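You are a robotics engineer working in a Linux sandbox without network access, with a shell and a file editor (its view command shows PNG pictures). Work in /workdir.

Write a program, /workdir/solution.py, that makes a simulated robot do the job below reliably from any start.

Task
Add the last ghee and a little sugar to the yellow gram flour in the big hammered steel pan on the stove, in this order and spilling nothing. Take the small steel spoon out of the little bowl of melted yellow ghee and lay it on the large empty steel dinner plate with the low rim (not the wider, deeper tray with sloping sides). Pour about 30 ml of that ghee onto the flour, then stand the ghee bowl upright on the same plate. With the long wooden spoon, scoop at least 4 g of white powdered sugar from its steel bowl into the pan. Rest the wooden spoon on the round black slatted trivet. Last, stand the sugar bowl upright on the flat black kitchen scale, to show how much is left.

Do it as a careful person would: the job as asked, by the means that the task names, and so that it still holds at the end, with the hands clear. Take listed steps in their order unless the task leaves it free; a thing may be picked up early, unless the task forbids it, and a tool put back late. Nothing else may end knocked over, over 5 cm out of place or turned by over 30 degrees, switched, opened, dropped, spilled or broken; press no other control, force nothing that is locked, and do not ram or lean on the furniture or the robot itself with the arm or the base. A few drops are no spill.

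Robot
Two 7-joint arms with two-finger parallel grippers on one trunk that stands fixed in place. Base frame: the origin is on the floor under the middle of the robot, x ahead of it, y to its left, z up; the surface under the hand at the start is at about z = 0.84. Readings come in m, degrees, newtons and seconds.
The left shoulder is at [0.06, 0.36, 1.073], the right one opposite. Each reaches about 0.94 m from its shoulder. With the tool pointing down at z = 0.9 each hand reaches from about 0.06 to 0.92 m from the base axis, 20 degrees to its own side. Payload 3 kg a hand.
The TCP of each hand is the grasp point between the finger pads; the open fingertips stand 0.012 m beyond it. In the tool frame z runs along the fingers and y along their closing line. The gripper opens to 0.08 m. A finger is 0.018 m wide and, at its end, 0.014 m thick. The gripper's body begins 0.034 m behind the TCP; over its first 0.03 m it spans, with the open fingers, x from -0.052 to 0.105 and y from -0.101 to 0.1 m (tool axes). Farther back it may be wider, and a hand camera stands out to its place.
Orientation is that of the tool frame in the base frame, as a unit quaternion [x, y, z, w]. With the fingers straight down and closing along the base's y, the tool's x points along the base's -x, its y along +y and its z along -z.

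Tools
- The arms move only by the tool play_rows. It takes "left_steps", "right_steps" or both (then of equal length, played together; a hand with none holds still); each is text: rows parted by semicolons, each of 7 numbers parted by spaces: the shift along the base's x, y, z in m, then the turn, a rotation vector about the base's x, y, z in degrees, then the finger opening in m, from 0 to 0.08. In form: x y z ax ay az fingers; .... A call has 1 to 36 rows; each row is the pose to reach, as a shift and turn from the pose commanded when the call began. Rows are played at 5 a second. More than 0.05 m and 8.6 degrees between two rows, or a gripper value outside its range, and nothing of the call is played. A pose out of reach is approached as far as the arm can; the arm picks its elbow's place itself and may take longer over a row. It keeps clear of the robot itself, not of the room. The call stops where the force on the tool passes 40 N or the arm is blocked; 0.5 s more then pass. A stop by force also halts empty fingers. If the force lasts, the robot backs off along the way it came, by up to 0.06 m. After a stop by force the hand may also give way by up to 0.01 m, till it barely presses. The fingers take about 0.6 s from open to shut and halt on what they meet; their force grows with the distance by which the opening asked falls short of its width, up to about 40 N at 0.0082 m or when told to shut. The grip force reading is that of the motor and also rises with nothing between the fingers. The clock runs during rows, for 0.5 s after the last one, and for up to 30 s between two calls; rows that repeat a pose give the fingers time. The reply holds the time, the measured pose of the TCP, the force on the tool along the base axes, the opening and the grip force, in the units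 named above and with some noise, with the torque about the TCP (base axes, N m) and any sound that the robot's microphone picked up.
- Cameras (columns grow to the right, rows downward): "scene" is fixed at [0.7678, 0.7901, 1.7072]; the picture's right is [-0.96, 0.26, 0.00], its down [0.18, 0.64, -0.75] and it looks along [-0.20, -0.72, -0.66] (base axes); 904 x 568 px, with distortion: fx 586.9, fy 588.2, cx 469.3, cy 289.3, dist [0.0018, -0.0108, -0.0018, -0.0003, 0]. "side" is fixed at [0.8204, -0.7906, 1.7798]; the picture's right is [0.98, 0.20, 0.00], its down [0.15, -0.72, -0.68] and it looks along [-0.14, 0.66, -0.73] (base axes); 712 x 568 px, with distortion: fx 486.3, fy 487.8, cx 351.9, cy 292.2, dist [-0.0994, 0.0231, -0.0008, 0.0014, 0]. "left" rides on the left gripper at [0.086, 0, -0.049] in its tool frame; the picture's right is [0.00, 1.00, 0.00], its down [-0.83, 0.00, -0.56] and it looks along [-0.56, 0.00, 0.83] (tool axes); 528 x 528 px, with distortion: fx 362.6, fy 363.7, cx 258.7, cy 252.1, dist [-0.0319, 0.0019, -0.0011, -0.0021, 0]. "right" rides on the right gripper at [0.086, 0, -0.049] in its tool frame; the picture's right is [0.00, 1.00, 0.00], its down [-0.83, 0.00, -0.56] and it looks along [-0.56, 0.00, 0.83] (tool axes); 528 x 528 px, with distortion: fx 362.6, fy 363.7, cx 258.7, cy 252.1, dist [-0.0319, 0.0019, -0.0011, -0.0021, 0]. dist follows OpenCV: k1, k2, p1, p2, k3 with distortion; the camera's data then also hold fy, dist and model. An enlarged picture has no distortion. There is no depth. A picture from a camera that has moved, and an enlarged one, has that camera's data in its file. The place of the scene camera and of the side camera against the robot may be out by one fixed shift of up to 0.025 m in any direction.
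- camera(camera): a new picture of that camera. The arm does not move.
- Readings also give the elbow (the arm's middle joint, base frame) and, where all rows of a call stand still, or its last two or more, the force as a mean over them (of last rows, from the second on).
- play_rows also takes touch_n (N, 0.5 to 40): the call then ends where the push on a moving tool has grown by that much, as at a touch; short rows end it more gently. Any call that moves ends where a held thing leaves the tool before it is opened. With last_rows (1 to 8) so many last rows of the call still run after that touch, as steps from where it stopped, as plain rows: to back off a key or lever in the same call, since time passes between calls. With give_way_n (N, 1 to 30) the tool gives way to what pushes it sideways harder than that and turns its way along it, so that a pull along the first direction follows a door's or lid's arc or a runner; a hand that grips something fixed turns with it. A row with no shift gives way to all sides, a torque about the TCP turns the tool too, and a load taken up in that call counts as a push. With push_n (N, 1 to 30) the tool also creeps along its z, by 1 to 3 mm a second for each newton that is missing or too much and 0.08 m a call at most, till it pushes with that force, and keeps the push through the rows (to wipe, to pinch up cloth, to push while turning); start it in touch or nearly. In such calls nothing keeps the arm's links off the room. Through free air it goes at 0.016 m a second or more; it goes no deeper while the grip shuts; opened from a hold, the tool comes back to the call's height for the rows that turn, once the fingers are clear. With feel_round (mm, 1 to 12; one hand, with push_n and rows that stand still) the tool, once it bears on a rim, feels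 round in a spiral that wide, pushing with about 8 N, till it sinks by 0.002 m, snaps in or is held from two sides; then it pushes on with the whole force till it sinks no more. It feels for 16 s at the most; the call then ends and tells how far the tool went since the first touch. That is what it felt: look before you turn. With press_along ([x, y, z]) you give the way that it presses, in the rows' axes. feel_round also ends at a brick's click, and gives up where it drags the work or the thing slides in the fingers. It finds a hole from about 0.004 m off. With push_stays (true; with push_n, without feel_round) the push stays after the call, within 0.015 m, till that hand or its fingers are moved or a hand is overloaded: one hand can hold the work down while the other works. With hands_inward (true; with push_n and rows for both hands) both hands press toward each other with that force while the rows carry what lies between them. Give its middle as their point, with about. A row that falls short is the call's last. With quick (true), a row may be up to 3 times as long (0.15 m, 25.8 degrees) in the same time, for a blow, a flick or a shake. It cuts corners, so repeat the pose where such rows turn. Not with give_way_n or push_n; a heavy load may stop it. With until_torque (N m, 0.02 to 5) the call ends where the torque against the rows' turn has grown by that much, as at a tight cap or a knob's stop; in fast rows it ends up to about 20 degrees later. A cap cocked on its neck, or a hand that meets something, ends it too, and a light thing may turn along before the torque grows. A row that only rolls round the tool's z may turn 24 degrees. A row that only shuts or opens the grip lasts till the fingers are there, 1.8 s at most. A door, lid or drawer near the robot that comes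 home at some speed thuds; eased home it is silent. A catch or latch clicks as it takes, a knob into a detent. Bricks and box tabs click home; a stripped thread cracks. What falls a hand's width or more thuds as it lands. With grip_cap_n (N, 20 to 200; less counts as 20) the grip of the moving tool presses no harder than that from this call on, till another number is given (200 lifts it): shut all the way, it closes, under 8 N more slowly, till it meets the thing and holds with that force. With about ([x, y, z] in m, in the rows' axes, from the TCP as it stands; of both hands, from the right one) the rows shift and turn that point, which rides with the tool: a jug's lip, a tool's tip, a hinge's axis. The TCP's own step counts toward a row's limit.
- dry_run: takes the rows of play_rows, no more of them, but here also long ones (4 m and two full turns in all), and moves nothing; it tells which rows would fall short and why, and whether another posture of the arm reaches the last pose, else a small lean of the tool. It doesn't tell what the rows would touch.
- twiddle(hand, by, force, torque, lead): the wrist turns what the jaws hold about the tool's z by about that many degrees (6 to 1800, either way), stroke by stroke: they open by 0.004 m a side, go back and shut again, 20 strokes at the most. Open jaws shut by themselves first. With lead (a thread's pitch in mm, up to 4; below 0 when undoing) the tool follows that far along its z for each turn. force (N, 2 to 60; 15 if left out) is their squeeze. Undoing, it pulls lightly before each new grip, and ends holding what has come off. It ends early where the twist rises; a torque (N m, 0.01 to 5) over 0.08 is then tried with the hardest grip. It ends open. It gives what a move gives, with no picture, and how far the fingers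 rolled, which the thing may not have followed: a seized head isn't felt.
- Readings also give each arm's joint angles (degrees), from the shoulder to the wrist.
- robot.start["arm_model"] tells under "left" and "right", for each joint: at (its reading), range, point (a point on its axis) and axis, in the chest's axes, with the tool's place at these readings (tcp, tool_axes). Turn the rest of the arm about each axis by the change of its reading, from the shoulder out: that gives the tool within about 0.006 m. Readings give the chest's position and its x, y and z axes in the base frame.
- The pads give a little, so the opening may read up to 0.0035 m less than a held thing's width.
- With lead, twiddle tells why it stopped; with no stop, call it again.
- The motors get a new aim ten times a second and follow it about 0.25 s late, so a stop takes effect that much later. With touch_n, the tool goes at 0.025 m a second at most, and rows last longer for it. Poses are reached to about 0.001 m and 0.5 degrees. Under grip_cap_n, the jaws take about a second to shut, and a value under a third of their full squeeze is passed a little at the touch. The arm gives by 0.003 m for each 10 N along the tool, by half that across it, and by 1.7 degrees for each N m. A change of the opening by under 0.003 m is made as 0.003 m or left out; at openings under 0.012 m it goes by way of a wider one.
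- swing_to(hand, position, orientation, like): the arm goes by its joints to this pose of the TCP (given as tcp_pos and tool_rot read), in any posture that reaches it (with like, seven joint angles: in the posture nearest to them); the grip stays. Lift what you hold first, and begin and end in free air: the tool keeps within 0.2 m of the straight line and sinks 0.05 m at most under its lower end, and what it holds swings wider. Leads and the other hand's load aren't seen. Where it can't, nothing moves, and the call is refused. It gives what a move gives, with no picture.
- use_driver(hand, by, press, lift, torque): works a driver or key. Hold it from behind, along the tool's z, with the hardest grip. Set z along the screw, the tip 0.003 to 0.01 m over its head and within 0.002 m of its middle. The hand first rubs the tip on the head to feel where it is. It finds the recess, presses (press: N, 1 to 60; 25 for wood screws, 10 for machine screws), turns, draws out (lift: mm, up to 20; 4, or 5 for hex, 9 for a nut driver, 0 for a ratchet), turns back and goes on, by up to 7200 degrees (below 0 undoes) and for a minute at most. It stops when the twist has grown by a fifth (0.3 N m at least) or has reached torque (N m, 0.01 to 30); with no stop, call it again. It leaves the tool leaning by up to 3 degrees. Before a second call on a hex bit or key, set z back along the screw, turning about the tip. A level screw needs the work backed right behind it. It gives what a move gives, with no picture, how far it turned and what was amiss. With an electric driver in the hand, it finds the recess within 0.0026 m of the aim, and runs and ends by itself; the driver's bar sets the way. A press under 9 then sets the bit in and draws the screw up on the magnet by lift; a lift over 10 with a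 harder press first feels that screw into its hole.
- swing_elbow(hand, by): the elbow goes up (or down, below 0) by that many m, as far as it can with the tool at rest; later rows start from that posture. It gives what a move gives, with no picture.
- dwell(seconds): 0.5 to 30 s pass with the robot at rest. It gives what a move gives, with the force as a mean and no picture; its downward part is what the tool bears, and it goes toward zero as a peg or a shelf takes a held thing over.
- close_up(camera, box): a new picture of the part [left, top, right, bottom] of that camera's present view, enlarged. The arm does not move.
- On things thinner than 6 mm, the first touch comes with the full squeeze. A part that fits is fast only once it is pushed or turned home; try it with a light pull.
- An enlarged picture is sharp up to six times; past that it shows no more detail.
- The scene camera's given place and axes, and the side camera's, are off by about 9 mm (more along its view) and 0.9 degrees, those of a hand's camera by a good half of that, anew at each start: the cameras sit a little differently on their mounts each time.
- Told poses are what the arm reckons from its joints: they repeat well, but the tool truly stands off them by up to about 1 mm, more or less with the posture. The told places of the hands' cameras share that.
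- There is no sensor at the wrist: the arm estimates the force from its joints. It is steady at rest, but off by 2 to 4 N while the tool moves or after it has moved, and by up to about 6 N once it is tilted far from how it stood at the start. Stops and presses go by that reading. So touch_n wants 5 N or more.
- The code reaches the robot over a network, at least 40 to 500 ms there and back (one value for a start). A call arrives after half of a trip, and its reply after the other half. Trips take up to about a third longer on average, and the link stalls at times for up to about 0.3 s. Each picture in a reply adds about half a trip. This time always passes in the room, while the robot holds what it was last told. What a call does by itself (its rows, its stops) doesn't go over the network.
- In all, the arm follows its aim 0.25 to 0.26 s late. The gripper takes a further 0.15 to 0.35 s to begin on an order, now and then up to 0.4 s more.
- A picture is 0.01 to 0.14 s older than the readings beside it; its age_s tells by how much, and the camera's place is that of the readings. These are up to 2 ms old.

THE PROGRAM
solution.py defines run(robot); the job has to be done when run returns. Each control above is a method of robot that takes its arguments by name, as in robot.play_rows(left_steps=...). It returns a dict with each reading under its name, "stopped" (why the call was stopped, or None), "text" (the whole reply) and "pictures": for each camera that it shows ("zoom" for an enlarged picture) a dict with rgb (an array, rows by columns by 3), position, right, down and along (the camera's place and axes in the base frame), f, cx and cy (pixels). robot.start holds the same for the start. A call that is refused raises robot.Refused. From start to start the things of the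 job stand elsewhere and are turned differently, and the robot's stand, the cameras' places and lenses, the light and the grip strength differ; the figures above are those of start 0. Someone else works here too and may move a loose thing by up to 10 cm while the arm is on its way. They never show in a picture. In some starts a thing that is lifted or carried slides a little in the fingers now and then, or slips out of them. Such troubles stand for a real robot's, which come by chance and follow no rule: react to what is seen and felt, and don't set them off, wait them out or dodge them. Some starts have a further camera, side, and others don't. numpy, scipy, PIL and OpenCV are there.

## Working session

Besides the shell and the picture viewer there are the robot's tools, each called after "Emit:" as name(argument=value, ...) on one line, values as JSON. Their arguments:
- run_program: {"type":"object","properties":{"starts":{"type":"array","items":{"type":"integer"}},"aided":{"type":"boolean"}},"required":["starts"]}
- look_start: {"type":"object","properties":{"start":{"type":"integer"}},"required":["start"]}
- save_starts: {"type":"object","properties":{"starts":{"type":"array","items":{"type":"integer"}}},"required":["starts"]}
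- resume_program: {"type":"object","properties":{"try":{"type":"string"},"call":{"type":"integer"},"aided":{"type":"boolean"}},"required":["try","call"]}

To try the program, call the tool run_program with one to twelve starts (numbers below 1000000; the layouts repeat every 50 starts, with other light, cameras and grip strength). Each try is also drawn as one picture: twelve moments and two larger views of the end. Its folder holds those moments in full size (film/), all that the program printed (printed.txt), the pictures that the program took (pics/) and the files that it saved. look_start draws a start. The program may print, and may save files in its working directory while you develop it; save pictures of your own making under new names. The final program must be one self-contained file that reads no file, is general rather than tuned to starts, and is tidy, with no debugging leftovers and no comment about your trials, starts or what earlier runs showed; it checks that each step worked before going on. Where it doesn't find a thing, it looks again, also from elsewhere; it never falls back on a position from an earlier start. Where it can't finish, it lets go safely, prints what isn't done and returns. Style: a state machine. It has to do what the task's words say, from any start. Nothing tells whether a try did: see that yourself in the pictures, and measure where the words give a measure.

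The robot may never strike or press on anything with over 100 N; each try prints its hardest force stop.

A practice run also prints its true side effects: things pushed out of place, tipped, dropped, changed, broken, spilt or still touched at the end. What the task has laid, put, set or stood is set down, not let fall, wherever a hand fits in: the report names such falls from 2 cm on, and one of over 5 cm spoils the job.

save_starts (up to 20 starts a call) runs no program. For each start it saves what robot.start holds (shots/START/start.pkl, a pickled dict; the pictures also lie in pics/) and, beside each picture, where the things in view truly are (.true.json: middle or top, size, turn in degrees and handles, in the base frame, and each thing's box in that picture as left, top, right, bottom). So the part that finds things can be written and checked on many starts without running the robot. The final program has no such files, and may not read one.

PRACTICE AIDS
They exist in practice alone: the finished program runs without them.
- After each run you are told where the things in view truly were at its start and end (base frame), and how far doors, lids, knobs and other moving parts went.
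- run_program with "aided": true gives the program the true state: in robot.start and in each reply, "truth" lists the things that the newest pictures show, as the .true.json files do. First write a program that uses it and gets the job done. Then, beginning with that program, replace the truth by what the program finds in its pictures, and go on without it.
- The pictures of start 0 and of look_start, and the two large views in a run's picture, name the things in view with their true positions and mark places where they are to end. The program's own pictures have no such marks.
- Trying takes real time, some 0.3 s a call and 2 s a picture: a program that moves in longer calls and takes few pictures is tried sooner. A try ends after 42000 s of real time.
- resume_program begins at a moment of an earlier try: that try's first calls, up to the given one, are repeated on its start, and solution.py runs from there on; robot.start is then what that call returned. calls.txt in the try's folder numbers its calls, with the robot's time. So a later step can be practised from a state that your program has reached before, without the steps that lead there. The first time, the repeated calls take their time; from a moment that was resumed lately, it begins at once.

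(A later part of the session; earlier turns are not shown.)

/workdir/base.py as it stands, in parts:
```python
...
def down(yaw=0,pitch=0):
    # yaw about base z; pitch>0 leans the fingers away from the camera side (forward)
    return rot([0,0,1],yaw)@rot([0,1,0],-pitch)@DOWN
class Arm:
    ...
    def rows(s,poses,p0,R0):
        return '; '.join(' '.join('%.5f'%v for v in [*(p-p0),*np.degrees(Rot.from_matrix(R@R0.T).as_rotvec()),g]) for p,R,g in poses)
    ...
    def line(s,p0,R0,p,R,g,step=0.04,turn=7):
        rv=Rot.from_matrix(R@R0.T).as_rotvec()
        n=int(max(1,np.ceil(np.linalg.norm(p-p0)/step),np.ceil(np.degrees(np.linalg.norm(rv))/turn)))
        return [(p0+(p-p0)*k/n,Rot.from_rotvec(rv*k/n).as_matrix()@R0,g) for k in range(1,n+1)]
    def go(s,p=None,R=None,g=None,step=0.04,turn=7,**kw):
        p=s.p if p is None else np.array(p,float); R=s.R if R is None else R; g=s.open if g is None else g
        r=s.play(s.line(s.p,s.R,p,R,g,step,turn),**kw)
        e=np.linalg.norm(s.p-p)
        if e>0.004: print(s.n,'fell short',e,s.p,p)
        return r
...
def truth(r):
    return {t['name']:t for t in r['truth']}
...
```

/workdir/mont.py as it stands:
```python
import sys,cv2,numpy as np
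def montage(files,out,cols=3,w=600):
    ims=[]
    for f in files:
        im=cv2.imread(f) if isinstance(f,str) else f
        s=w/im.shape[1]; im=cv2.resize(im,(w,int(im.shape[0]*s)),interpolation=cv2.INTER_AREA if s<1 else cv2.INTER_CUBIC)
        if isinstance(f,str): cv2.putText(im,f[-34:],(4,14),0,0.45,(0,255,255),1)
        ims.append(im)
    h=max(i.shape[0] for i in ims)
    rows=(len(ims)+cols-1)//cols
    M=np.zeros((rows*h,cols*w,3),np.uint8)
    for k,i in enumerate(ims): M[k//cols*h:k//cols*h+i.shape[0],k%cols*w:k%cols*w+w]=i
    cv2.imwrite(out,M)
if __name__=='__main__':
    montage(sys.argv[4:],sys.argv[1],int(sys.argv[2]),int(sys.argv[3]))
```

View /workdir/tmp/m.jpg

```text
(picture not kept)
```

```bash
cd /workdir
cat > body.py <<'E'
def campose(target,dist,yaw,lean):
    R=down(yaw,lean-34.1)
    c=np.array(target)-dist*(R@np.array([-0.56,0,0.828]))
    return c-R@np.array([0.086,0,-0.049]),R
def run(robot):
    st={'r':robot.start}
    L=Arm(robot,'left',st); Rr=Arm(robot,'right',st)
    T=truth(robot.start)
    log=[('start',robot.start)]
    def keep(tag,r):
        log.append((tag,{k:v for k,v in r.items()})); T.update(truth(r))
    def both(a,b):
        n=max(len(L.line(L.p,L.R,*a,.08)),len(Rr.line(Rr.p,Rr.R,*b,.08)))
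        def ln(A,q):
            rv=Rot.from_matrix(q[1]@A.R.T).as_rotvec()
            return A.rows([(A.p+(q[0]-A.p)*k/n,Rot.from_rotvec(rv*k/n).as_matrix()@A.R,.08) for k in range(1,n+1)],A.p,A.R)
        r=st['r']=robot.play_rows(left_steps=ln(L,a),right_steps=ln(Rr,b))
        if r['stopped'] or np.linalg.norm(L.p-a[0])>.004 or np.linalg.norm(Rr.p-b[0])>.004: print('SHORT',r['stopped'],L.p-a[0],Rr.p-b[0])
    for a,b in [(([0.47,0.26,0.84],0.55,0,3),([0.47,-0.32,0.84],0.55,0,3)),
                (([0.50,0.16,0.84],0.48,-65,12),([0.55,-0.32,0.84],0.48,-35,15)),
                (([0.55,0.30,0.84],0.48,35,15),([0.50,-0.18,0.84],0.48,65,12))]:
        both(campose(*a),campose(*b))
        keep('L',robot.camera(camera='left')); keep('R',robot.camera(camera='right'))
    g=np.array(T['steel ghee bowl']['centre']); pan=np.array(T['hammered steel kadhai pan']['centre']); w=np.array(T['wooden spoon']['centre'])
    both(campose([0.85,0.15,1.04],0.45,-10,30),campose([0.5,-0.35,0.84],0.45,0,15))
    keep('pan',robot.camera(camera='left'))
    both(campose([0.5,0.4,0.84],0.45,0,15),campose(g,0.26,40,8))
    keep('gs',robot.camera(camera='right'))
    Rr.go(*campose(g,0.26,-20,35)); keep('gs',robot.camera(camera='right'))
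    Rr.go(*campose(w,0.36,0,-3)); keep('w',robot.camera(camera='right'))
    Rr.go(*campose(w,0.36,10,28)); keep('w',robot.camera(camera='right'))
    both(campose(g+[0,0,0.0],0.18,-45,2),campose([0.5,-0.5,0.84],0.45,0,15))
    keep('lv',robot.close_up(camera='left',box=[120,110,400,390]))
    L.go(*campose(g+[0,0,0.0],0.20,-45,32))
    keep('lv',robot.close_up(camera='left',box=[130,130,390,390]))
    pickle.dump(log,open('log.pkl','wb'))
E
cat base.py body.py > solution.py
```

```text
(no output)
```

Emit:
run_program(starts=[101,102,103,106,107,108,114,119,124,130,133,136], aided=true)

```text
start 101: the program ran to its end; ended at 29 s after 23 calls; force stops 0; side effects: none; picture: runs/010_start101/film.png
truly, at the start (base frame, m): steel ghee spoon middle [0.561, -0.07, 0.875], turned -140.0 degrees; steel dinner plate middle [0.38, -0.12, 0.854], turned -90.0 degrees; steel ghee bowl middle [0.589, -0.053, 0.864], turned -90.0 degrees; hammered steel kadhai pan middle [0.9, 0.15, 1.001], turned -90.0 degrees; wooden spoon middle [0.397, 0.092, 0.859], turned -90.0 degrees; steel sugar bowl middle [0.659, 0.243, 0.871], turned -94.0 degrees; trivet middle [0.419, -0.375, 0.849], turned -88.0 degrees; kitchen scale pan top [0.388, 0.39, 0.858], turned -90.0 degrees
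truly, at the end (base frame, m): steel ghee spoon middle [0.561, -0.07, 0.875], turned -140.0 degrees; steel dinner plate middle [0.38, -0.12, 0.854], turned -90.0 degrees; steel ghee bowl middle [0.589, -0.053, 0.864], turned -90.0 degrees; hammered steel kadhai pan middle [0.9, 0.15, 1.001], turned -90.0 degrees; wooden spoon middle [0.397, 0.092, 0.859], turned -90.0 degrees; steel sugar bowl middle [0.659, 0.243, 0.871], turned -94.0 degrees; trivet middle [0.419, -0.375, 0.849], turned -88.0 degrees; kitchen scale pan top [0.388, 0.39, 0.858], turned -90.0 degrees; left gas knob middle [0.727, -0.017, 0.889], turned to -0.0 degrees (shut 0.0, open 180.0); middle gas knob middle [0.727, -0.126, 0.889], turned to -0.0 degrees (shut 0.0, open 180.0); right gas knob middle [0.727, -0.238, 0.889], turned to -0.0 degrees (shut 0.0, open 180.0); small black tempering pan middle [0.805, -0.238, 0.958], turned -142.0 degrees; tall steel besan tin lid middle [0.65, -0.65, 0.965], turned -90.0 degrees; black pan support middle [0.892, 0.153, 0.943], turned -54.0 degrees; steel gas lighter middle [0.582, -0.525, 0.849], turned -90.0 degrees; lighter plunger middle [0.582, -0.606, 0.85], slid to -0.0 (shut 0.0, open 0.014)
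truly, parts that move: right gas knob turns from 0 (shut) to 180 (open) degrees: -0 at the start, -0 to -0 on the way, -0 at the end; middle gas knob turns from 0 (shut) to 180 (open) degrees: -0 at the start, -0 to -0 on the way, -0 at the end; kitchen scale tare button slides from 0 (shut) to 2 (open) mm: -0 at the start, -0 to -0 on the way, -0 at the end; left gas knob turns from 0 (shut) to 180 (open) degrees: -0 at the start, -0 to -0 on the way, -0 at the end; lighter plunger slides from 0 (shut) to 14 (open) mm: -0 at the start, -0 to -0 on the way, -0 at the end
SHORT None [-0.06722537  0.0297658  -0.04654041] [0.00977381 0.041      0.00949636]
SHORT None [-0.0138253   0.0370253   0.01838922] [-0.00972619  0.039      -0.00530364]

start 102: the program ran to its end; ended at 36 s after 23 calls; force stops 0; side effects: none; picture: runs/010_start102/film.png
truly, at the start (base frame, m): steel ghee spoon middle [0.561, -0.12, 0.875], turned -140.0 degrees; steel dinner plate middle [0.38, -0.17, 0.854], turned -90.0 degrees; steel ghee bowl middle [0.589, -0.103, 0.864], turned -90.0 degrees; hammered steel kadhai pan middle [0.9, 0.1, 1.001], turned -90.0 degrees; wooden spoon middle [0.397, 0.042, 0.859], turned -90.0 degrees; steel sugar bowl middle [0.618, 0.129, 0.871], turned 80.0 degrees; trivet middle [0.66, -0.342, 0.849], turned -83.0 degrees; kitchen scale pan top [0.388, 0.34, 0.858], turned -90.0 degrees
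truly, at the end (base frame, m): steel ghee spoon middle [0.561, -0.12, 0.875], turned -140.0 degrees; steel dinner plate middle [0.38, -0.17, 0.854], turned -90.0 degrees; steel ghee bowl middle [0.589, -0.103, 0.864], turned -90.0 degrees; hammered steel kadhai pan middle [0.9, 0.1, 1.001], turned -90.0 degrees; wooden spoon middle [0.397, 0.042, 0.859], turned -90.0 degrees; steel sugar bowl middle [0.618, 0.129, 0.871], turned 80.0 degrees; trivet middle [0.66, -0.342, 0.849], turned -83.0 degrees; kitchen scale pan top [0.388, 0.34, 0.858], turned -90.0 degrees; left gas knob middle [0.727, -0.067, 0.889], turned to -0.0 degrees (shut 0.0, open 180.0); middle gas knob middle [0.727, -0.176, 0.889], turned to -0.0 degrees (shut 0.0, open 180.0); right gas knob middle [0.727, -0.288, 0.889], turned to -0.0 degrees (shut 0.0, open 180.0); top drawer middle [0.488, 0.035, 0.723], slid to 0.0 (shut 0.0, open 0.475); small black tempering pan middle [0.805, -0.288, 0.958], turned -142.0 degrees; black pan support middle [0.892, 0.103, 0.943], turned -54.0 degrees; steel gas lighter middle [0.582, -0.575, 0.849], turned -90.0 degrees; tall steel besan tin lid middle [0.65, -0.7, 0.965], turned -90.0 degrees
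truly, parts that move: right gas knob turns from 0 (shut) to 180 (open) degrees: -0 at the start, -0 to -0 on the way, -0 at the end; middle gas knob turns from 0 (shut) to 180 (open) degrees: -0 at the start, -0 to -0 on the way, -0 at the end; kitchen scale tare button slides from 0 (shut) to 2 (open) mm: -0 at the start, -0 to -0 on the way, -0 at the end; left gas knob turns from 0 (shut) to 180 (open) degrees: -0 at the start, -0 to -0 on the way, -0 at the end; top drawer slides from 0 (shut) to 475 (open) mm: 0 at the start, 0 to 0 on the way, 0 at the end
SHORT None [-0.06722537  0.0293658  -0.04704041] [0.00987381 0.0418     0.00949636]
SHORT None [-0.0257253   0.0750253   0.03388922] [-0.01692619  0.065      -0.01090364]

start 103: the program ran to its end; ended at 29 s after 23 calls; force stops 0; side effects: none; picture: runs/010_start103/film.png
truly, at the start (base frame, m): steel ghee spoon middle [0.561, -0.121, 0.875], turned -140.0 degrees; steel dinner plate middle [0.38, -0.17, 0.854], turned -90.0 degrees; steel ghee bowl middle [0.588, -0.104, 0.864], turned -90.0 degrees; hammered steel kadhai pan middle [0.9, 0.1, 1.001], turned -90.0 degrees; wooden spoon middle [0.397, 0.042, 0.859], turned -90.0 degrees; steel sugar bowl middle [0.657, 0.167, 0.871], turned 178.0 degrees; trivet middle [0.643, -0.368, 0.849], turned 19.0 degrees; kitchen scale pan top [0.388, 0.34, 0.858], turned -90.0 degrees; middle gas knob middle [0.727, -0.176, 0.889], turned to -0.0 degrees (shut 0.0, open 180.0); right gas knob middle [0.727, -0.288, 0.889], turned to -0.0 degrees (shut 0.0, open 180.0)
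truly, at the end (base frame, m): steel ghee spoon middle [0.561, -0.121, 0.875], turned -140.0 degrees; steel dinner plate middle [0.38, -0.17, 0.854], turned -90.0 degrees; steel ghee bowl middle [0.588, -0.104, 0.864], turned -90.0 degrees; hammered steel kadhai pan middle [0.9, 0.1, 1.001], turned -90.0 degrees; wooden spoon middle [0.397, 0.042, 0.859], turned -90.0 degrees; steel sugar bowl middle [0.657, 0.167, 0.871], turned 178.0 degrees; trivet middle [0.643, -0.368, 0.849], turned 19.0 degrees; kitchen scale pan top [0.388, 0.34, 0.858], turned -90.0 degrees; left gas knob middle [0.727, -0.067, 0.889], turned to -0.0 degrees (shut 0.0, open 180.0); middle gas knob middle [0.727, -0.176, 0.889], turned to -0.0 degrees (shut 0.0, open 180.0); right gas knob middle [0.727, -0.288, 0.889], turned to -0.0 degrees (shut 0.0, open 180.0); top drawer middle [0.488, 0.035, 0.723], slid to 0.0 (shut 0.0, open 0.475); small black tempering pan middle [0.805, -0.289, 0.958], turned -142.0 degrees; black pan support middle [0.892, 0.103, 0.943], turned -54.0 degrees; steel gas lighter middle [0.582, -0.576, 0.849], turned -90.0 degrees; tall steel besan tin lid middle [0.65, -0.7, 0.965], turned -90.0 degrees
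truly, parts that move: middle gas knob turns from 0 (shut) to 180 (open) degrees: -0 at the start, -0 to -0 on the way, -0 at the end; right gas knob turns from 0 (shut) to 180 (open) degrees: -0 at the start, -0 to -0 on the way, -0 at the end; kitchen scale tare button slides from 0 (shut) to 2 (open) mm: -0 at the start, -0 to -0 on the way, -0 at the end; left gas knob turns from 0 (shut) to 180 (open) degrees: -0 at the start, -0 to -0 on the way, -0 at the end; top drawer slides from 0 (shut) to 475 (open) mm: 0 at the start, 0 to 0 on the way, 0 at the end
SHORT None [-0.06832537  0.0295658  -0.04734041] [0.01027381 0.0408     0.00959636]
SHORT None [-0.0248253   0.0749253   0.03448922] [-0.01732619  0.0654     -0.00960364]

start 106: the program ran to its end; ended at 33 s after 23 calls; force stops 0; side effects: none; picture: runs/010_start106/film.png
truly, at the start (base frame, m): steel ghee spoon middle [0.511, -0.171, 0.875], turned -140.0 degrees; steel dinner plate middle [0.33, -0.22, 0.854], turned -90.0 degrees; steel ghee bowl middle [0.538, -0.154, 0.864], turned -90.0 degrees; hammered steel kadhai pan middle [0.85, 0.05, 1.001], turned -90.0 degrees; wooden spoon middle [0.347, -0.008, 0.859], turned -90.0 degrees; steel sugar bowl middle [0.566, 0.104, 0.871], turned -68.0 degrees; trivet middle [0.308, -0.524, 0.849], turned 92.0 degrees; kitchen scale pan top [0.338, 0.29, 0.858], turned -90.0 degrees
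truly, at the end (base frame, m): steel ghee spoon middle [0.511, -0.171, 0.875], turned -140.0 degrees; steel dinner plate middle [0.33, -0.22, 0.854], turned -90.0 degrees; steel ghee bowl middle [0.538, -0.154, 0.864], turned -90.0 degrees; hammered steel kadhai pan middle [0.85, 0.05, 1.001], turned -90.0 degrees; wooden spoon middle [0.347, -0.008, 0.859], turned -90.0 degrees; steel sugar bowl middle [0.566, 0.104, 0.871], turned -68.0 degrees; trivet middle [0.308, -0.524, 0.849], turned 92.0 degrees; kitchen scale pan top [0.338, 0.29, 0.858], turned -90.0 degrees; left gas knob middle [0.677, -0.117, 0.889], turned to -0.0 degrees (shut 0.0, open 180.0); middle gas knob middle [0.677, -0.226, 0.889], turned to -0.0 degrees (shut 0.0, open 180.0); right gas knob middle [0.677, -0.338, 0.889], turned to -0.0 degrees (shut 0.0, open 180.0); small black tempering pan middle [0.755, -0.339, 0.958], turned -142.0 degrees; left brass burner middle [0.842, 0.053, 0.943], turned -90.0 degrees; black pan support middle [0.842, 0.053, 0.943], turned -54.0 degrees; steel gas lighter middle [0.532, -0.626, 0.849], turned -90.0 degrees; tall steel besan tin lid middle [0.6, -0.75, 0.965], turned -90.0 degrees
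truly, parts that move: right gas knob turns from 0 (shut) to 180 (open) degrees: -0 at the start, -0 to -0 on the way, -0 at the end; middle gas knob turns from 0 (shut) to 180 (open) degrees: -0 at the start, -0 to -0 on the way, -0 at the end; left gas knob turns from 0 (shut) to 180 (open) degrees: -0 at the start, -0 to -0 on the way, -0 at the end; kitchen scale tare button slides from 0 (shut) to 2 (open) mm: -0 at the start, -0 to -0 on the way, -0 at the end
SHORT None [-0.06752537  0.0299658  -0.04734041] [0.01007381 0.0409     0.00909636]
SHORT None [-0.0157253   0.0759253   0.03088922] [-0.02192619  0.0565     -0.00980364]

start 107: the program ran to its end; ended at 28 s after 23 calls; force stops 0; side effects: none; picture: runs/010_start107/film.png
truly, at the start (base frame, m): steel ghee spoon middle [0.561, -0.17, 0.875], turned -140.0 degrees; steel dinner plate middle [0.38, -0.22, 0.854], turned -90.0 degrees; steel ghee bowl middle [0.589, -0.153, 0.864], turned -90.0 degrees; hammered steel kadhai pan middle [0.9, 0.05, 1.001], turned -90.0 degrees; wooden spoon middle [0.397, -0.008, 0.859], turned -90.0 degrees; steel sugar bowl middle [0.676, 0.078, 0.871], turned 30.0 degrees; trivet middle [0.55, -0.39, 0.849], turned -90.0 degrees; kitchen scale pan top [0.388, 0.29, 0.858], turned -90.0 degrees; steel almond bowl middle [0.565, 0.285, 0.86], turned -90.0 degrees
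truly, at the end (base frame, m): steel ghee spoon middle [0.561, -0.17, 0.875], turned -140.0 degrees; steel dinner plate middle [0.38, -0.22, 0.854], turned -90.0 degrees; steel ghee bowl middle [0.589, -0.153, 0.864], turned -90.0 degrees; hammered steel kadhai pan middle [0.9, 0.05, 1.001], turned -90.0 degrees; wooden spoon middle [0.397, -0.008, 0.859], turned -90.0 degrees; steel sugar bowl middle [0.676, 0.078, 0.871], turned 30.0 degrees; trivet middle [0.55, -0.39, 0.849], turned -90.0 degrees; kitchen scale pan top [0.388, 0.29, 0.858], turned -90.0 degrees; left gas knob middle [0.727, -0.117, 0.889], turned to -0.0 degrees (shut 0.0, open 180.0); middle gas knob middle [0.727, -0.226, 0.889], turned to -0.0 degrees (shut 0.0, open 180.0); right gas knob middle [0.727, -0.338, 0.889], turned to -0.0 degrees (shut 0.0, open 180.0); small black tempering pan middle [0.805, -0.338, 0.958], turned -142.0 degrees; black pan support middle [0.892, 0.053, 0.943], turned -54.0 degrees; steel gas lighter middle [0.582, -0.625, 0.849], turned -90.0 degrees; steel almond bowl middle [0.565, 0.285, 0.86], turned -90.0 degrees; middle brass burner middle [1.007, -0.212, 0.943], turned -90.0 degrees
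truly, parts that move: right gas knob turns from 0 (shut) to 180 (open) degrees: -0 at the start, -0 to -0 on the way, -0 at the end; middle gas knob turns from 0 (shut) to 180 (open) degrees: -0 at the start, -0 to -0 on the way, -0 at the end; kitchen scale tare button slides from 0 (shut) to 2 (open) mm: -0 at the start, -0 to -0 on the way, -0 at the end; left gas knob turns from 0 (shut) to 180 (open) degrees: -0 at the start, -0 to -0 on the way, -0 at the end; second drawer slides from 0 (shut) to 475 (open) mm: 0 at the start, 0 to 0 on the way, 0 at the end
SHORT None [-0.06742537  0.0293658  -0.04664041] [0.01007381 0.0406     0.01009636]
SHORT None [-0.0338253   0.1130253   0.04688922] [-0.02472619  0.0848     -0.01500364]

start 108: the program ran to its end; ended at 32 s after 23 calls; force stops 0; side effects: none; picture: runs/010_start108/film.png
truly, at the start (base frame, m): steel ghee spoon middle [0.511, -0.07, 0.875], turned -140.0 degrees; steel dinner plate middle [0.33, -0.12, 0.854], turned -90.0 degrees; steel ghee bowl middle [0.539, -0.053, 0.864], turned -90.0 degrees; hammered steel kadhai pan middle [0.85, 0.15, 1.001], turned -90.0 degrees; wooden spoon middle [0.347, 0.092, 0.859], turned -90.0 degrees; steel sugar bowl middle [0.496, 0.166, 0.871], turned 156.0 degrees; trivet middle [0.586, -0.271, 0.849], turned 61.0 degrees; kitchen scale pan top [0.338, 0.39, 0.858], turned -90.0 degrees; steel almond bowl middle [0.515, 0.385, 0.86], turned -90.0 degrees
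truly, at the end (base frame, m): steel ghee spoon middle [0.511, -0.07, 0.875], turned -140.0 degrees; steel dinner plate middle [0.33, -0.12, 0.854], turned -90.0 degrees; steel ghee bowl middle [0.539, -0.053, 0.864], turned -90.0 degrees; hammered steel kadhai pan middle [0.85, 0.15, 1.001], turned -90.0 degrees; wooden spoon middle [0.347, 0.092, 0.859], turned -90.0 degrees; steel sugar bowl middle [0.496, 0.166, 0.871], turned 156.0 degrees; trivet middle [0.586, -0.271, 0.849], turned 61.0 degrees; kitchen scale pan top [0.338, 0.39, 0.858], turned -90.0 degrees; left gas knob middle [0.677, -0.017, 0.889], turned to -0.0 degrees (shut 0.0, open 180.0); middle gas knob middle [0.677, -0.126, 0.889], turned to -0.0 degrees (shut 0.0, open 180.0); right gas knob middle [0.677, -0.238, 0.889], turned to -0.0 degrees (shut 0.0, open 180.0); tall steel besan tin lid middle [0.6, -0.65, 0.965], turned -90.0 degrees; small black tempering pan middle [0.755, -0.238, 0.958], turned -142.0 degrees; steel gas lighter middle [0.532, -0.525, 0.849], turned -90.0 degrees; left brass burner middle [0.842, 0.153, 0.943], turned -90.0 degrees; black pan support middle [0.842, 0.153, 0.943], turned -54.0 degrees
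truly, parts that move: right gas knob turns from 0 (shut) to 180 (open) degrees: -0 at the start, -0 to -0 on the way, -0 at the end; middle gas knob turns from 0 (shut) to 180 (open) degrees: -0 at the start, -0 to -0 on the way, -0 at the end; left gas knob turns from 0 (shut) to 180 (open) degrees: -0 at the start, -0 to -0 on the way, -0 at the end; kitchen scale tare button slides from 0 (shut) to 2 (open) mm: -0 at the start, -0 to -0 on the way, -0 at the end; second drawer slides from 0 (shut) to 475 (open) mm: 0 at the start, 0 to 0 on the way, 0 at the end
SHORT None [-0.06732537  0.0291658  -0.04764041] [0.01027381 0.0412     0.00999636]

start 114: the program ran to its end; ended at 28 s after 23 calls; force stops 0; side effects: none; picture: runs/010_start114/film.png
truly, at the start (base frame, m): steel ghee spoon middle [0.511, -0.071, 0.875], turned -140.0 degrees; steel dinner plate middle [0.33, -0.12, 0.854], turned -90.0 degrees; steel ghee bowl middle [0.538, -0.054, 0.864], turned -90.0 degrees; hammered steel kadhai pan middle [0.85, 0.15, 1.001], turned -90.0 degrees; wooden spoon middle [0.347, 0.092, 0.859], turned -90.0 degrees; steel sugar bowl middle [0.468, 0.186, 0.871], turned 90.0 degrees; trivet middle [0.374, -0.375, 0.849], turned -22.0 degrees; kitchen scale pan top [0.338, 0.39, 0.858], turned -90.0 degrees; small black tempering pan middle [0.755, -0.239, 0.958], turned -142.0 degrees; right gas knob middle [0.677, -0.238, 0.889], turned to -0.0 degrees (shut 0.0, open 180.0); middle gas knob middle [0.677, -0.126, 0.889], turned to -0.0 degrees (shut 0.0, open 180.0)
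truly, at the end (base frame, m): steel ghee spoon middle [0.511, -0.071, 0.875], turned -140.0 degrees; steel dinner plate middle [0.33, -0.12, 0.854], turned -90.0 degrees; steel ghee bowl middle [0.538, -0.054, 0.864], turned -90.0 degrees; hammered steel kadhai pan middle [0.85, 0.15, 1.001], turned -90.0 degrees; wooden spoon middle [0.347, 0.092, 0.859], turned -90.0 degrees; steel sugar bowl middle [0.468, 0.186, 0.871], turned 90.0 degrees; trivet middle [0.374, -0.375, 0.849], turned -22.0 degrees; kitchen scale pan top [0.338, 0.39, 0.858], turned -90.0 degrees; left gas knob middle [0.677, -0.017, 0.889], turned to -0.0 degrees (shut 0.0, open 180.0); middle gas knob middle [0.677, -0.126, 0.889], turned to -0.0 degrees (shut 0.0, open 180.0); right gas knob middle [0.677, -0.238, 0.889], turned to -0.0 degrees (shut 0.0, open 180.0); tall steel besan tin lid middle [0.6, -0.65, 0.965], turned -90.0 degrees; small black tempering pan middle [0.755, -0.239, 0.958], turned -142.0 degrees; steel gas lighter middle [0.532, -0.526, 0.849], turned -90.0 degrees; tall steel besan tin middle [0.6, -0.65, 0.905], turned -90.0 degrees; lighter plunger middle [0.532, -0.606, 0.85], slid to -0.0 (shut 0.0, open 0.014)
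truly, parts that move: right gas knob turns from 0 (shut) to 180 (open) degrees: -0 at the start, -0 to -0 on the way, -0 at the end; middle gas knob turns from 0 (shut) to 180 (open) degrees: -0 at the start, -0 to -0 on the way, -0 at the end; left gas knob turns from 0 (shut) to 180 (open) degrees: -0 at the start, -0 to -0 on the way, -0 at the end; kitchen scale tare button slides from 0 (shut) to 2 (open) mm: -0 at the start, -0 to -0 on the way, -0 at the end; lighter plunger slides from 0 (shut) to 14 (open) mm: -0 at the start, -0 to -0 on the way, -0 at the end
SHORT None [-0.06712537  0.0291658  -0.04624041] [0.01087381 0.0403     0.00959636]

start 119: the program ran to its end; ended at 29 s after 23 calls; force stops 0; side effects: none; picture: runs/010_start119/film.png
truly, at the start (base frame, m): steel ghee spoon middle [0.611, -0.071, 0.875], turned -140.0 degrees; steel dinner plate middle [0.43, -0.12, 0.854], turned -90.0 degrees; steel ghee bowl middle [0.638, -0.054, 0.864], turned -90.0 degrees; hammered steel kadhai pan middle [0.95, 0.15, 1.001], turned -90.0 degrees; wooden spoon middle [0.447, 0.092, 0.859], turned -90.0 degrees; steel sugar bowl middle [0.596, 0.201, 0.871], turned 82.0 degrees; trivet middle [0.455, -0.392, 0.849], turned 130.0 degrees; kitchen scale pan top [0.438, 0.39, 0.858], turned -90.0 degrees; middle gas knob middle [0.777, -0.126, 0.889], turned to -0.0 degrees (shut 0.0, open 180.0); right gas knob middle [0.777, -0.238, 0.889], turned to -0.0 degrees (shut 0.0, open 180.0); small black tempering pan middle [0.855, -0.239, 0.958], turned -142.0 degrees; left gas knob middle [0.777, -0.017, 0.889], turned to -0.0 degrees (shut 0.0, open 180.0)
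truly, at the end (base frame, m): steel ghee spoon middle [0.611, -0.071, 0.875], turned -140.0 degrees; steel dinner plate middle [0.43, -0.12, 0.854], turned -90.0 degrees; steel ghee bowl middle [0.638, -0.054, 0.864], turned -90.0 degrees; hammered steel kadhai pan middle [0.95, 0.15, 1.001], turned -90.0 degrees; wooden spoon middle [0.447, 0.092, 0.859], turned -90.0 degrees; steel sugar bowl middle [0.596, 0.201, 0.871], turned 82.0 degrees; trivet middle [0.455, -0.392, 0.849], turned 130.0 degrees; kitchen scale pan top [0.438, 0.39, 0.858], turned -90.0 degrees; left gas knob middle [0.777, -0.017, 0.889], turned to -0.0 degrees (shut 0.0, open 180.0); middle gas knob middle [0.777, -0.126, 0.889], turned to -0.0 degrees (shut 0.0, open 180.0); right gas knob middle [0.777, -0.238, 0.889], turned to -0.0 degrees (shut 0.0, open 180.0); small black tempering pan middle [0.855, -0.239, 0.958], turned -142.0 degrees; left brass burner middle [0.942, 0.153, 0.943], turned -90.0 degrees; black pan support middle [0.942, 0.153, 0.943], turned -54.0 degrees; steel gas lighter middle [0.632, -0.526, 0.849], turned -90.0 degrees; tall steel besan tin lid middle [0.7, -0.65, 0.965], turned -90.0 degrees
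truly, parts that move: middle gas knob turns from 0 (shut) to 180 (open) degrees: -0 at the start, -0 to -0 on the way, -0 at the end; right gas knob turns from 0 (shut) to 180 (open) degrees: -0 at the start, -0 to -0 on the way, -0 at the end; left gas knob turns from 0 (shut) to 180 (open) degrees: -0 at the start, -0 to -0 on the way, -0 at the end; kitchen scale tare button slides from 0 (shut) to 2 (open) mm: -0 at the start, -0 to -0 on the way, -0 at the end
SHORT None [-0.06772537  0.0294658  -0.04674041] [0.00977381 0.0417     0.01009636]
SHORT None [-0.0363253   0.0784253   0.03868922] [-0.01162619  0.0766     -0.01120364]

start 124: the program ran to its end; ended at 34 s after 23 calls; force stops 0; side effects: none; picture: runs/010_start124/film.png
truly, at the start (base frame, m): steel ghee spoon middle [0.611, -0.071, 0.875], turned -140.0 degrees; steel dinner plate middle [0.43, -0.12, 0.854], turned -90.0 degrees; steel ghee bowl middle [0.638, -0.054, 0.864], turned -90.0 degrees; hammered steel kadhai pan middle [0.95, 0.15, 1.001], turned -90.0 degrees; wooden spoon middle [0.447, 0.092, 0.859], turned -90.0 degrees; steel sugar bowl middle [0.717, 0.228, 0.871], turned 25.0 degrees; trivet middle [0.676, -0.279, 0.849], turned -178.0 degrees; kitchen scale pan top [0.438, 0.39, 0.858], turned -90.0 degrees; kitchen scale tare button middle [0.334, 0.335, 0.859], slid to -0.0 (shut 0.0, open 0.002); kitchen scale middle [0.42, 0.39, 0.849], turned -90.0 degrees
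truly, at the end (base frame, m): steel ghee spoon middle [0.611, -0.071, 0.875], turned -140.0 degrees; steel dinner plate middle [0.43, -0.12, 0.854], turned -90.0 degrees; steel ghee bowl middle [0.638, -0.054, 0.864], turned -90.0 degrees; hammered steel kadhai pan middle [0.95, 0.15, 1.001], turned -90.0 degrees; wooden spoon middle [0.447, 0.092, 0.859], turned -90.0 degrees; steel sugar bowl middle [0.717, 0.228, 0.871], turned 25.0 degrees; trivet middle [0.676, -0.279, 0.849], turned -178.0 degrees; kitchen scale pan top [0.438, 0.39, 0.858], turned -90.0 degrees; left gas knob middle [0.777, -0.017, 0.889], turned to -0.0 degrees (shut 0.0, open 180.0); middle gas knob middle [0.777, -0.126, 0.889], turned to -0.0 degrees (shut 0.0, open 180.0); right gas knob middle [0.777, -0.238, 0.889], turned to -0.0 degrees (shut 0.0, open 180.0); small black tempering pan middle [0.855, -0.239, 0.958], turned -142.0 degrees; left brass burner middle [0.942, 0.153, 0.943], turned -90.0 degrees; black pan support middle [0.942, 0.153, 0.943], turned -54.0 degrees; steel gas lighter middle [0.632, -0.526, 0.849], turned -90.0 degrees; tall steel besan tin lid middle [0.7, -0.65, 0.965], turned -90.0 degrees
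truly, parts that move: kitchen scale tare button slides from 0 (shut) to 2 (open) mm: -0 at the start, -0 to -0 on the way, -0 at the end; right gas knob turns from 0 (shut) to 180 (open) degrees: -0 at the start, -0 to -0 on the way, -0 at the end; left gas knob turns from 0 (shut) to 180 (open) degrees: -0 at the start, -0 to -0 on the way, -0 at the end; middle gas knob turns from 0 (shut) to 180 (open) degrees: -0 at the start, -0 to -0 on the way, -0 at the end
SHORT None [-0.06752537  0.0300658  -0.04744041] [0.01097381 0.0407     0.00919636]
SHORT None [-0.0358253   0.0790253   0.03998922] [-0.01222619  0.0766     -0.01100364]

start 130: the program ran to its end; ended at 26 s after 23 calls; force stops 0; side effects: none; picture: runs/010_start130/film.png
truly, at the start (base frame, m): steel ghee spoon middle [0.561, -0.17, 0.875], turned -140.0 degrees; steel dinner plate middle [0.38, -0.22, 0.854], turned -90.0 degrees; steel ghee bowl middle [0.589, -0.153, 0.864], turned -90.0 degrees; hammered steel kadhai pan middle [0.9, 0.05, 1.001], turned -90.0 degrees; wooden spoon middle [0.397, -0.008, 0.859], turned -90.0 degrees; steel sugar bowl middle [0.629, 0.123, 0.871], turned -18.0 degrees; trivet middle [0.645, -0.422, 0.849], turned -17.0 degrees; kitchen scale pan top [0.388, 0.29, 0.858], turned -90.0 degrees
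truly, at the end (base frame, m): steel ghee spoon middle [0.561, -0.17, 0.875], turned -140.0 degrees; steel dinner plate middle [0.38, -0.22, 0.854], turned -90.0 degrees; steel ghee bowl middle [0.589, -0.153, 0.864], turned -90.0 degrees; hammered steel kadhai pan middle [0.9, 0.05, 1.001], turned -90.0 degrees; wooden spoon middle [0.397, -0.008, 0.859], turned -90.0 degrees; steel sugar bowl middle [0.629, 0.123, 0.871], turned -18.0 degrees; trivet middle [0.645, -0.422, 0.849], turned -17.0 degrees; kitchen scale pan top [0.388, 0.29, 0.858], turned -90.0 degrees; left gas knob middle [0.727, -0.117, 0.889], turned to -0.0 degrees (shut 0.0, open 180.0); middle gas knob middle [0.727, -0.226, 0.889], turned to -0.0 degrees (shut 0.0, open 180.0); right gas knob middle [0.727, -0.338, 0.889], turned to -0.0 degrees (shut 0.0, open 180.0); small black tempering pan middle [0.805, -0.338, 0.958], turned -142.0 degrees; black pan support middle [0.892, 0.053, 0.943], turned -54.0 degrees; steel gas lighter middle [0.582, -0.625, 0.849], turned -90.0 degrees; steel almond bowl middle [0.565, 0.285, 0.86], turned -90.0 degrees; middle brass burner middle [1.007, -0.212, 0.943], turned -90.0 degrees
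truly, parts that move: right gas knob turns from 0 (shut) to 180 (open) degrees: -0 at the start, -0 to -0 on the way, -0 at the end; middle gas knob turns from 0 (shut) to 180 (open) degrees: -0 at the start, -0 to -0 on the way, -0 at the end; kitchen scale tare button slides from 0 (shut) to 2 (open) mm: -0 at the start, -0 to -0 on the way, -0 at the end; left gas knob turns from 0 (shut) to 180 (open) degrees: -0 at the start, -0 to -0 on the way, -0 at the end; top drawer slides from 0 (shut) to 475 (open) mm: 0 at the start, 0 to 0 on the way, 0 at the end; second drawer slides from 0 (shut) to 475 (open) mm: 0 at the start, 0 to 0 on the way, 0 at the end
SHORT None [-0.06612537  0.0287658  -0.04724041] [0.01127381 0.0401     0.00939636]
SHORT None [-0.0336253   0.1155253   0.04718922] [-0.02412619  0.0846     -0.01400364]

start 133: the program ran to its end; ended at 35 s after 23 calls; force stops 0; side effects: none; picture: runs/010_start133/film.png
truly, at the start (base frame, m): steel ghee spoon middle [0.561, -0.121, 0.875], turned -140.0 degrees; steel dinner plate middle [0.38, -0.17, 0.854], turned -90.0 degrees; steel ghee bowl middle [0.588, -0.104, 0.864], turned -90.0 degrees; hammered steel kadhai pan middle [0.9, 0.1, 1.001], turned -90.0 degrees; wooden spoon middle [0.397, 0.042, 0.859], turned -90.0 degrees; steel sugar bowl middle [0.674, 0.174, 0.871], turned 22.0 degrees; trivet middle [0.674, -0.323, 0.849], turned 5.0 degrees; kitchen scale pan top [0.388, 0.34, 0.858], turned -90.0 degrees
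truly, at the end (base frame, m): steel ghee spoon middle [0.561, -0.121, 0.875], turned -140.0 degrees; steel dinner plate middle [0.38, -0.17, 0.854], turned -90.0 degrees; steel ghee bowl middle [0.588, -0.104, 0.864], turned -90.0 degrees; hammered steel kadhai pan middle [0.9, 0.1, 1.001], turned -90.0 degrees; wooden spoon middle [0.397, 0.042, 0.859], turned -90.0 degrees; steel sugar bowl middle [0.674, 0.174, 0.871], turned 22.0 degrees; trivet middle [0.674, -0.323, 0.849], turned 5.0 degrees; kitchen scale pan top [0.388, 0.34, 0.858], turned -90.0 degrees; left gas knob middle [0.727, -0.067, 0.889], turned to -0.0 degrees (shut 0.0, open 180.0); middle gas knob middle [0.727, -0.176, 0.889], turned to -0.0 degrees (shut 0.0, open 180.0); right gas knob middle [0.727, -0.288, 0.889], turned to -0.0 degrees (shut 0.0, open 180.0); small black tempering pan middle [0.805, -0.289, 0.958], turned -142.0 degrees; left brass burner middle [0.892, 0.103, 0.943], turned -90.0 degrees; black pan support middle [0.892, 0.103, 0.943], turned -54.0 degrees; steel gas lighter middle [0.582, -0.576, 0.849], turned -90.0 degrees; tall steel besan tin lid middle [0.65, -0.7, 0.965], turned -90.0 degrees
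truly, parts that move: right gas knob turns from 0 (shut) to 180 (open) degrees: -0 at the start, -0 to -0 on the way, -0 at the end; middle gas knob turns from 0 (shut) to 180 (open) degrees: -0 at the start, -0 to -0 on the way, -0 at the end; kitchen scale tare button slides from 0 (shut) to 2 (open) mm: -0 at the start, -0 to -0 on the way, -0 at the end; left gas knob turns from 0 (shut) to 180 (open) degrees: -0 at the start, -0 to -0 on the way, -0 at the end; top drawer slides from 0 (shut) to 475 (open) mm: 0 at the start, 0 to 0 on the way, 0 at the end
SHORT None [-0.06812537  0.0292658  -0.04654041] [0.01017381 0.0406     0.00959636]
SHORT None [-0.0245253   0.0760253   0.03348922] [-0.01692619  0.0657     -0.00960364]

start 136: the program ran to its end; ended at 31 s after 23 calls; force stops 0; side effects: none; picture: runs/010_start136/film.png
truly, at the start (base frame, m): steel ghee spoon middle [0.561, -0.021, 0.875], turned -140.0 degrees; steel dinner plate middle [0.38, -0.07, 0.854], turned -90.0 degrees; steel ghee bowl middle [0.589, -0.004, 0.864], turned -90.0 degrees; hammered steel kadhai pan middle [0.9, 0.2, 1.001], turned -90.0 degrees; wooden spoon middle [0.397, 0.142, 0.859], turned -90.0 degrees; steel sugar bowl middle [0.654, 0.28, 0.871], turned -130.0 degrees; trivet middle [0.446, -0.41, 0.849], turned -86.0 degrees; kitchen scale pan top [0.388, 0.44, 0.858], turned -90.0 degrees; middle gas knob middle [0.727, -0.076, 0.889], turned to -0.0 degrees (shut 0.0, open 180.0); right gas knob middle [0.727, -0.188, 0.889], turned to -0.0 degrees (shut 0.0, open 180.0)
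truly, at the end (base frame, m): steel ghee spoon middle [0.561, -0.021, 0.875], turned -140.0 degrees; steel dinner plate middle [0.38, -0.07, 0.854], turned -90.0 degrees; steel ghee bowl middle [0.589, -0.004, 0.864], turned -90.0 degrees; hammered steel kadhai pan middle [0.9, 0.2, 1.001], turned -90.0 degrees; wooden spoon middle [0.397, 0.142, 0.859], turned -90.0 degrees; steel sugar bowl middle [0.654, 0.28, 0.871], turned -130.0 degrees; trivet middle [0.446, -0.41, 0.849], turned -86.0 degrees; kitchen scale pan top [0.388, 0.44, 0.858], turned -90.0 degrees; left gas knob middle [0.727, 0.033, 0.889], turned to -0.0 degrees (shut 0.0, open 180.0); middle gas knob middle [0.727, -0.076, 0.889], turned to -0.0 degrees (shut 0.0, open 180.0); right gas knob middle [0.727, -0.188, 0.889], turned to -0.0 degrees (shut 0.0, open 180.0); small black tempering pan middle [0.805, -0.189, 0.958], turned -142.0 degrees; tall steel besan tin lid middle [0.65, -0.6, 0.965], turned -90.0 degrees; black pan support middle [0.892, 0.203, 0.943], turned -54.0 degrees; steel gas lighter middle [0.582, -0.476, 0.849], turned -90.0 degrees; lighter plunger middle [0.582, -0.556, 0.85], slid to -0.0 (shut 0.0, open 0.014)
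truly, parts that move: middle gas knob turns from 0 (shut) to 180 (open) degrees: -0 at the start, -0 to -0 on the way, -0 at the end; right gas knob turns from 0 (shut) to 180 (open) degrees: -0 at the start, -0 to -0 on the way, -0 at the end; kitchen scale tare button slides from 0 (shut) to 2 (open) mm: -0 at the start, -0 to -0 on the way, -0 at the end; left gas knob turns from 0 (shut) to 180 (open) degrees: -0 at the start, -0 to -0 on the way, -0 at the end; lighter plunger slides from 0 (shut) to 14 (open) mm: -0 at the start, -0 to -0 on the way, -0 at the end
SHORT None [-0.06672537  0.0295658  -0.04794041] [0.01047381 0.0406     0.00949636]
SHORT None [-0.0020253   0.0047253   0.00218922] [-1.26192691e-04  1.00000000e-04  2.96360795e-04]
```

```bash
cd /workdir
cat > t4.py <<'E'
import pickle,glob,cv2,numpy as np
from mont import montage
A=[]
for d in sorted(glob.glob('runs/010_*')):
    log=pickle.load(open(d+'/log.pkl','rb'))
    g=lambda t:[np.ascontiguousarray(list(r['pictures'].values())[0]['rgb'][...,::-1]) for k,r in log if k==t]
    A+=[g('lv')[0],g('gs')[0],g('L')[0],g('R')[0]]
montage(A,'tmp/m.jpg',8,230)
E
python3 t4.py
```

```text
(no output)
```

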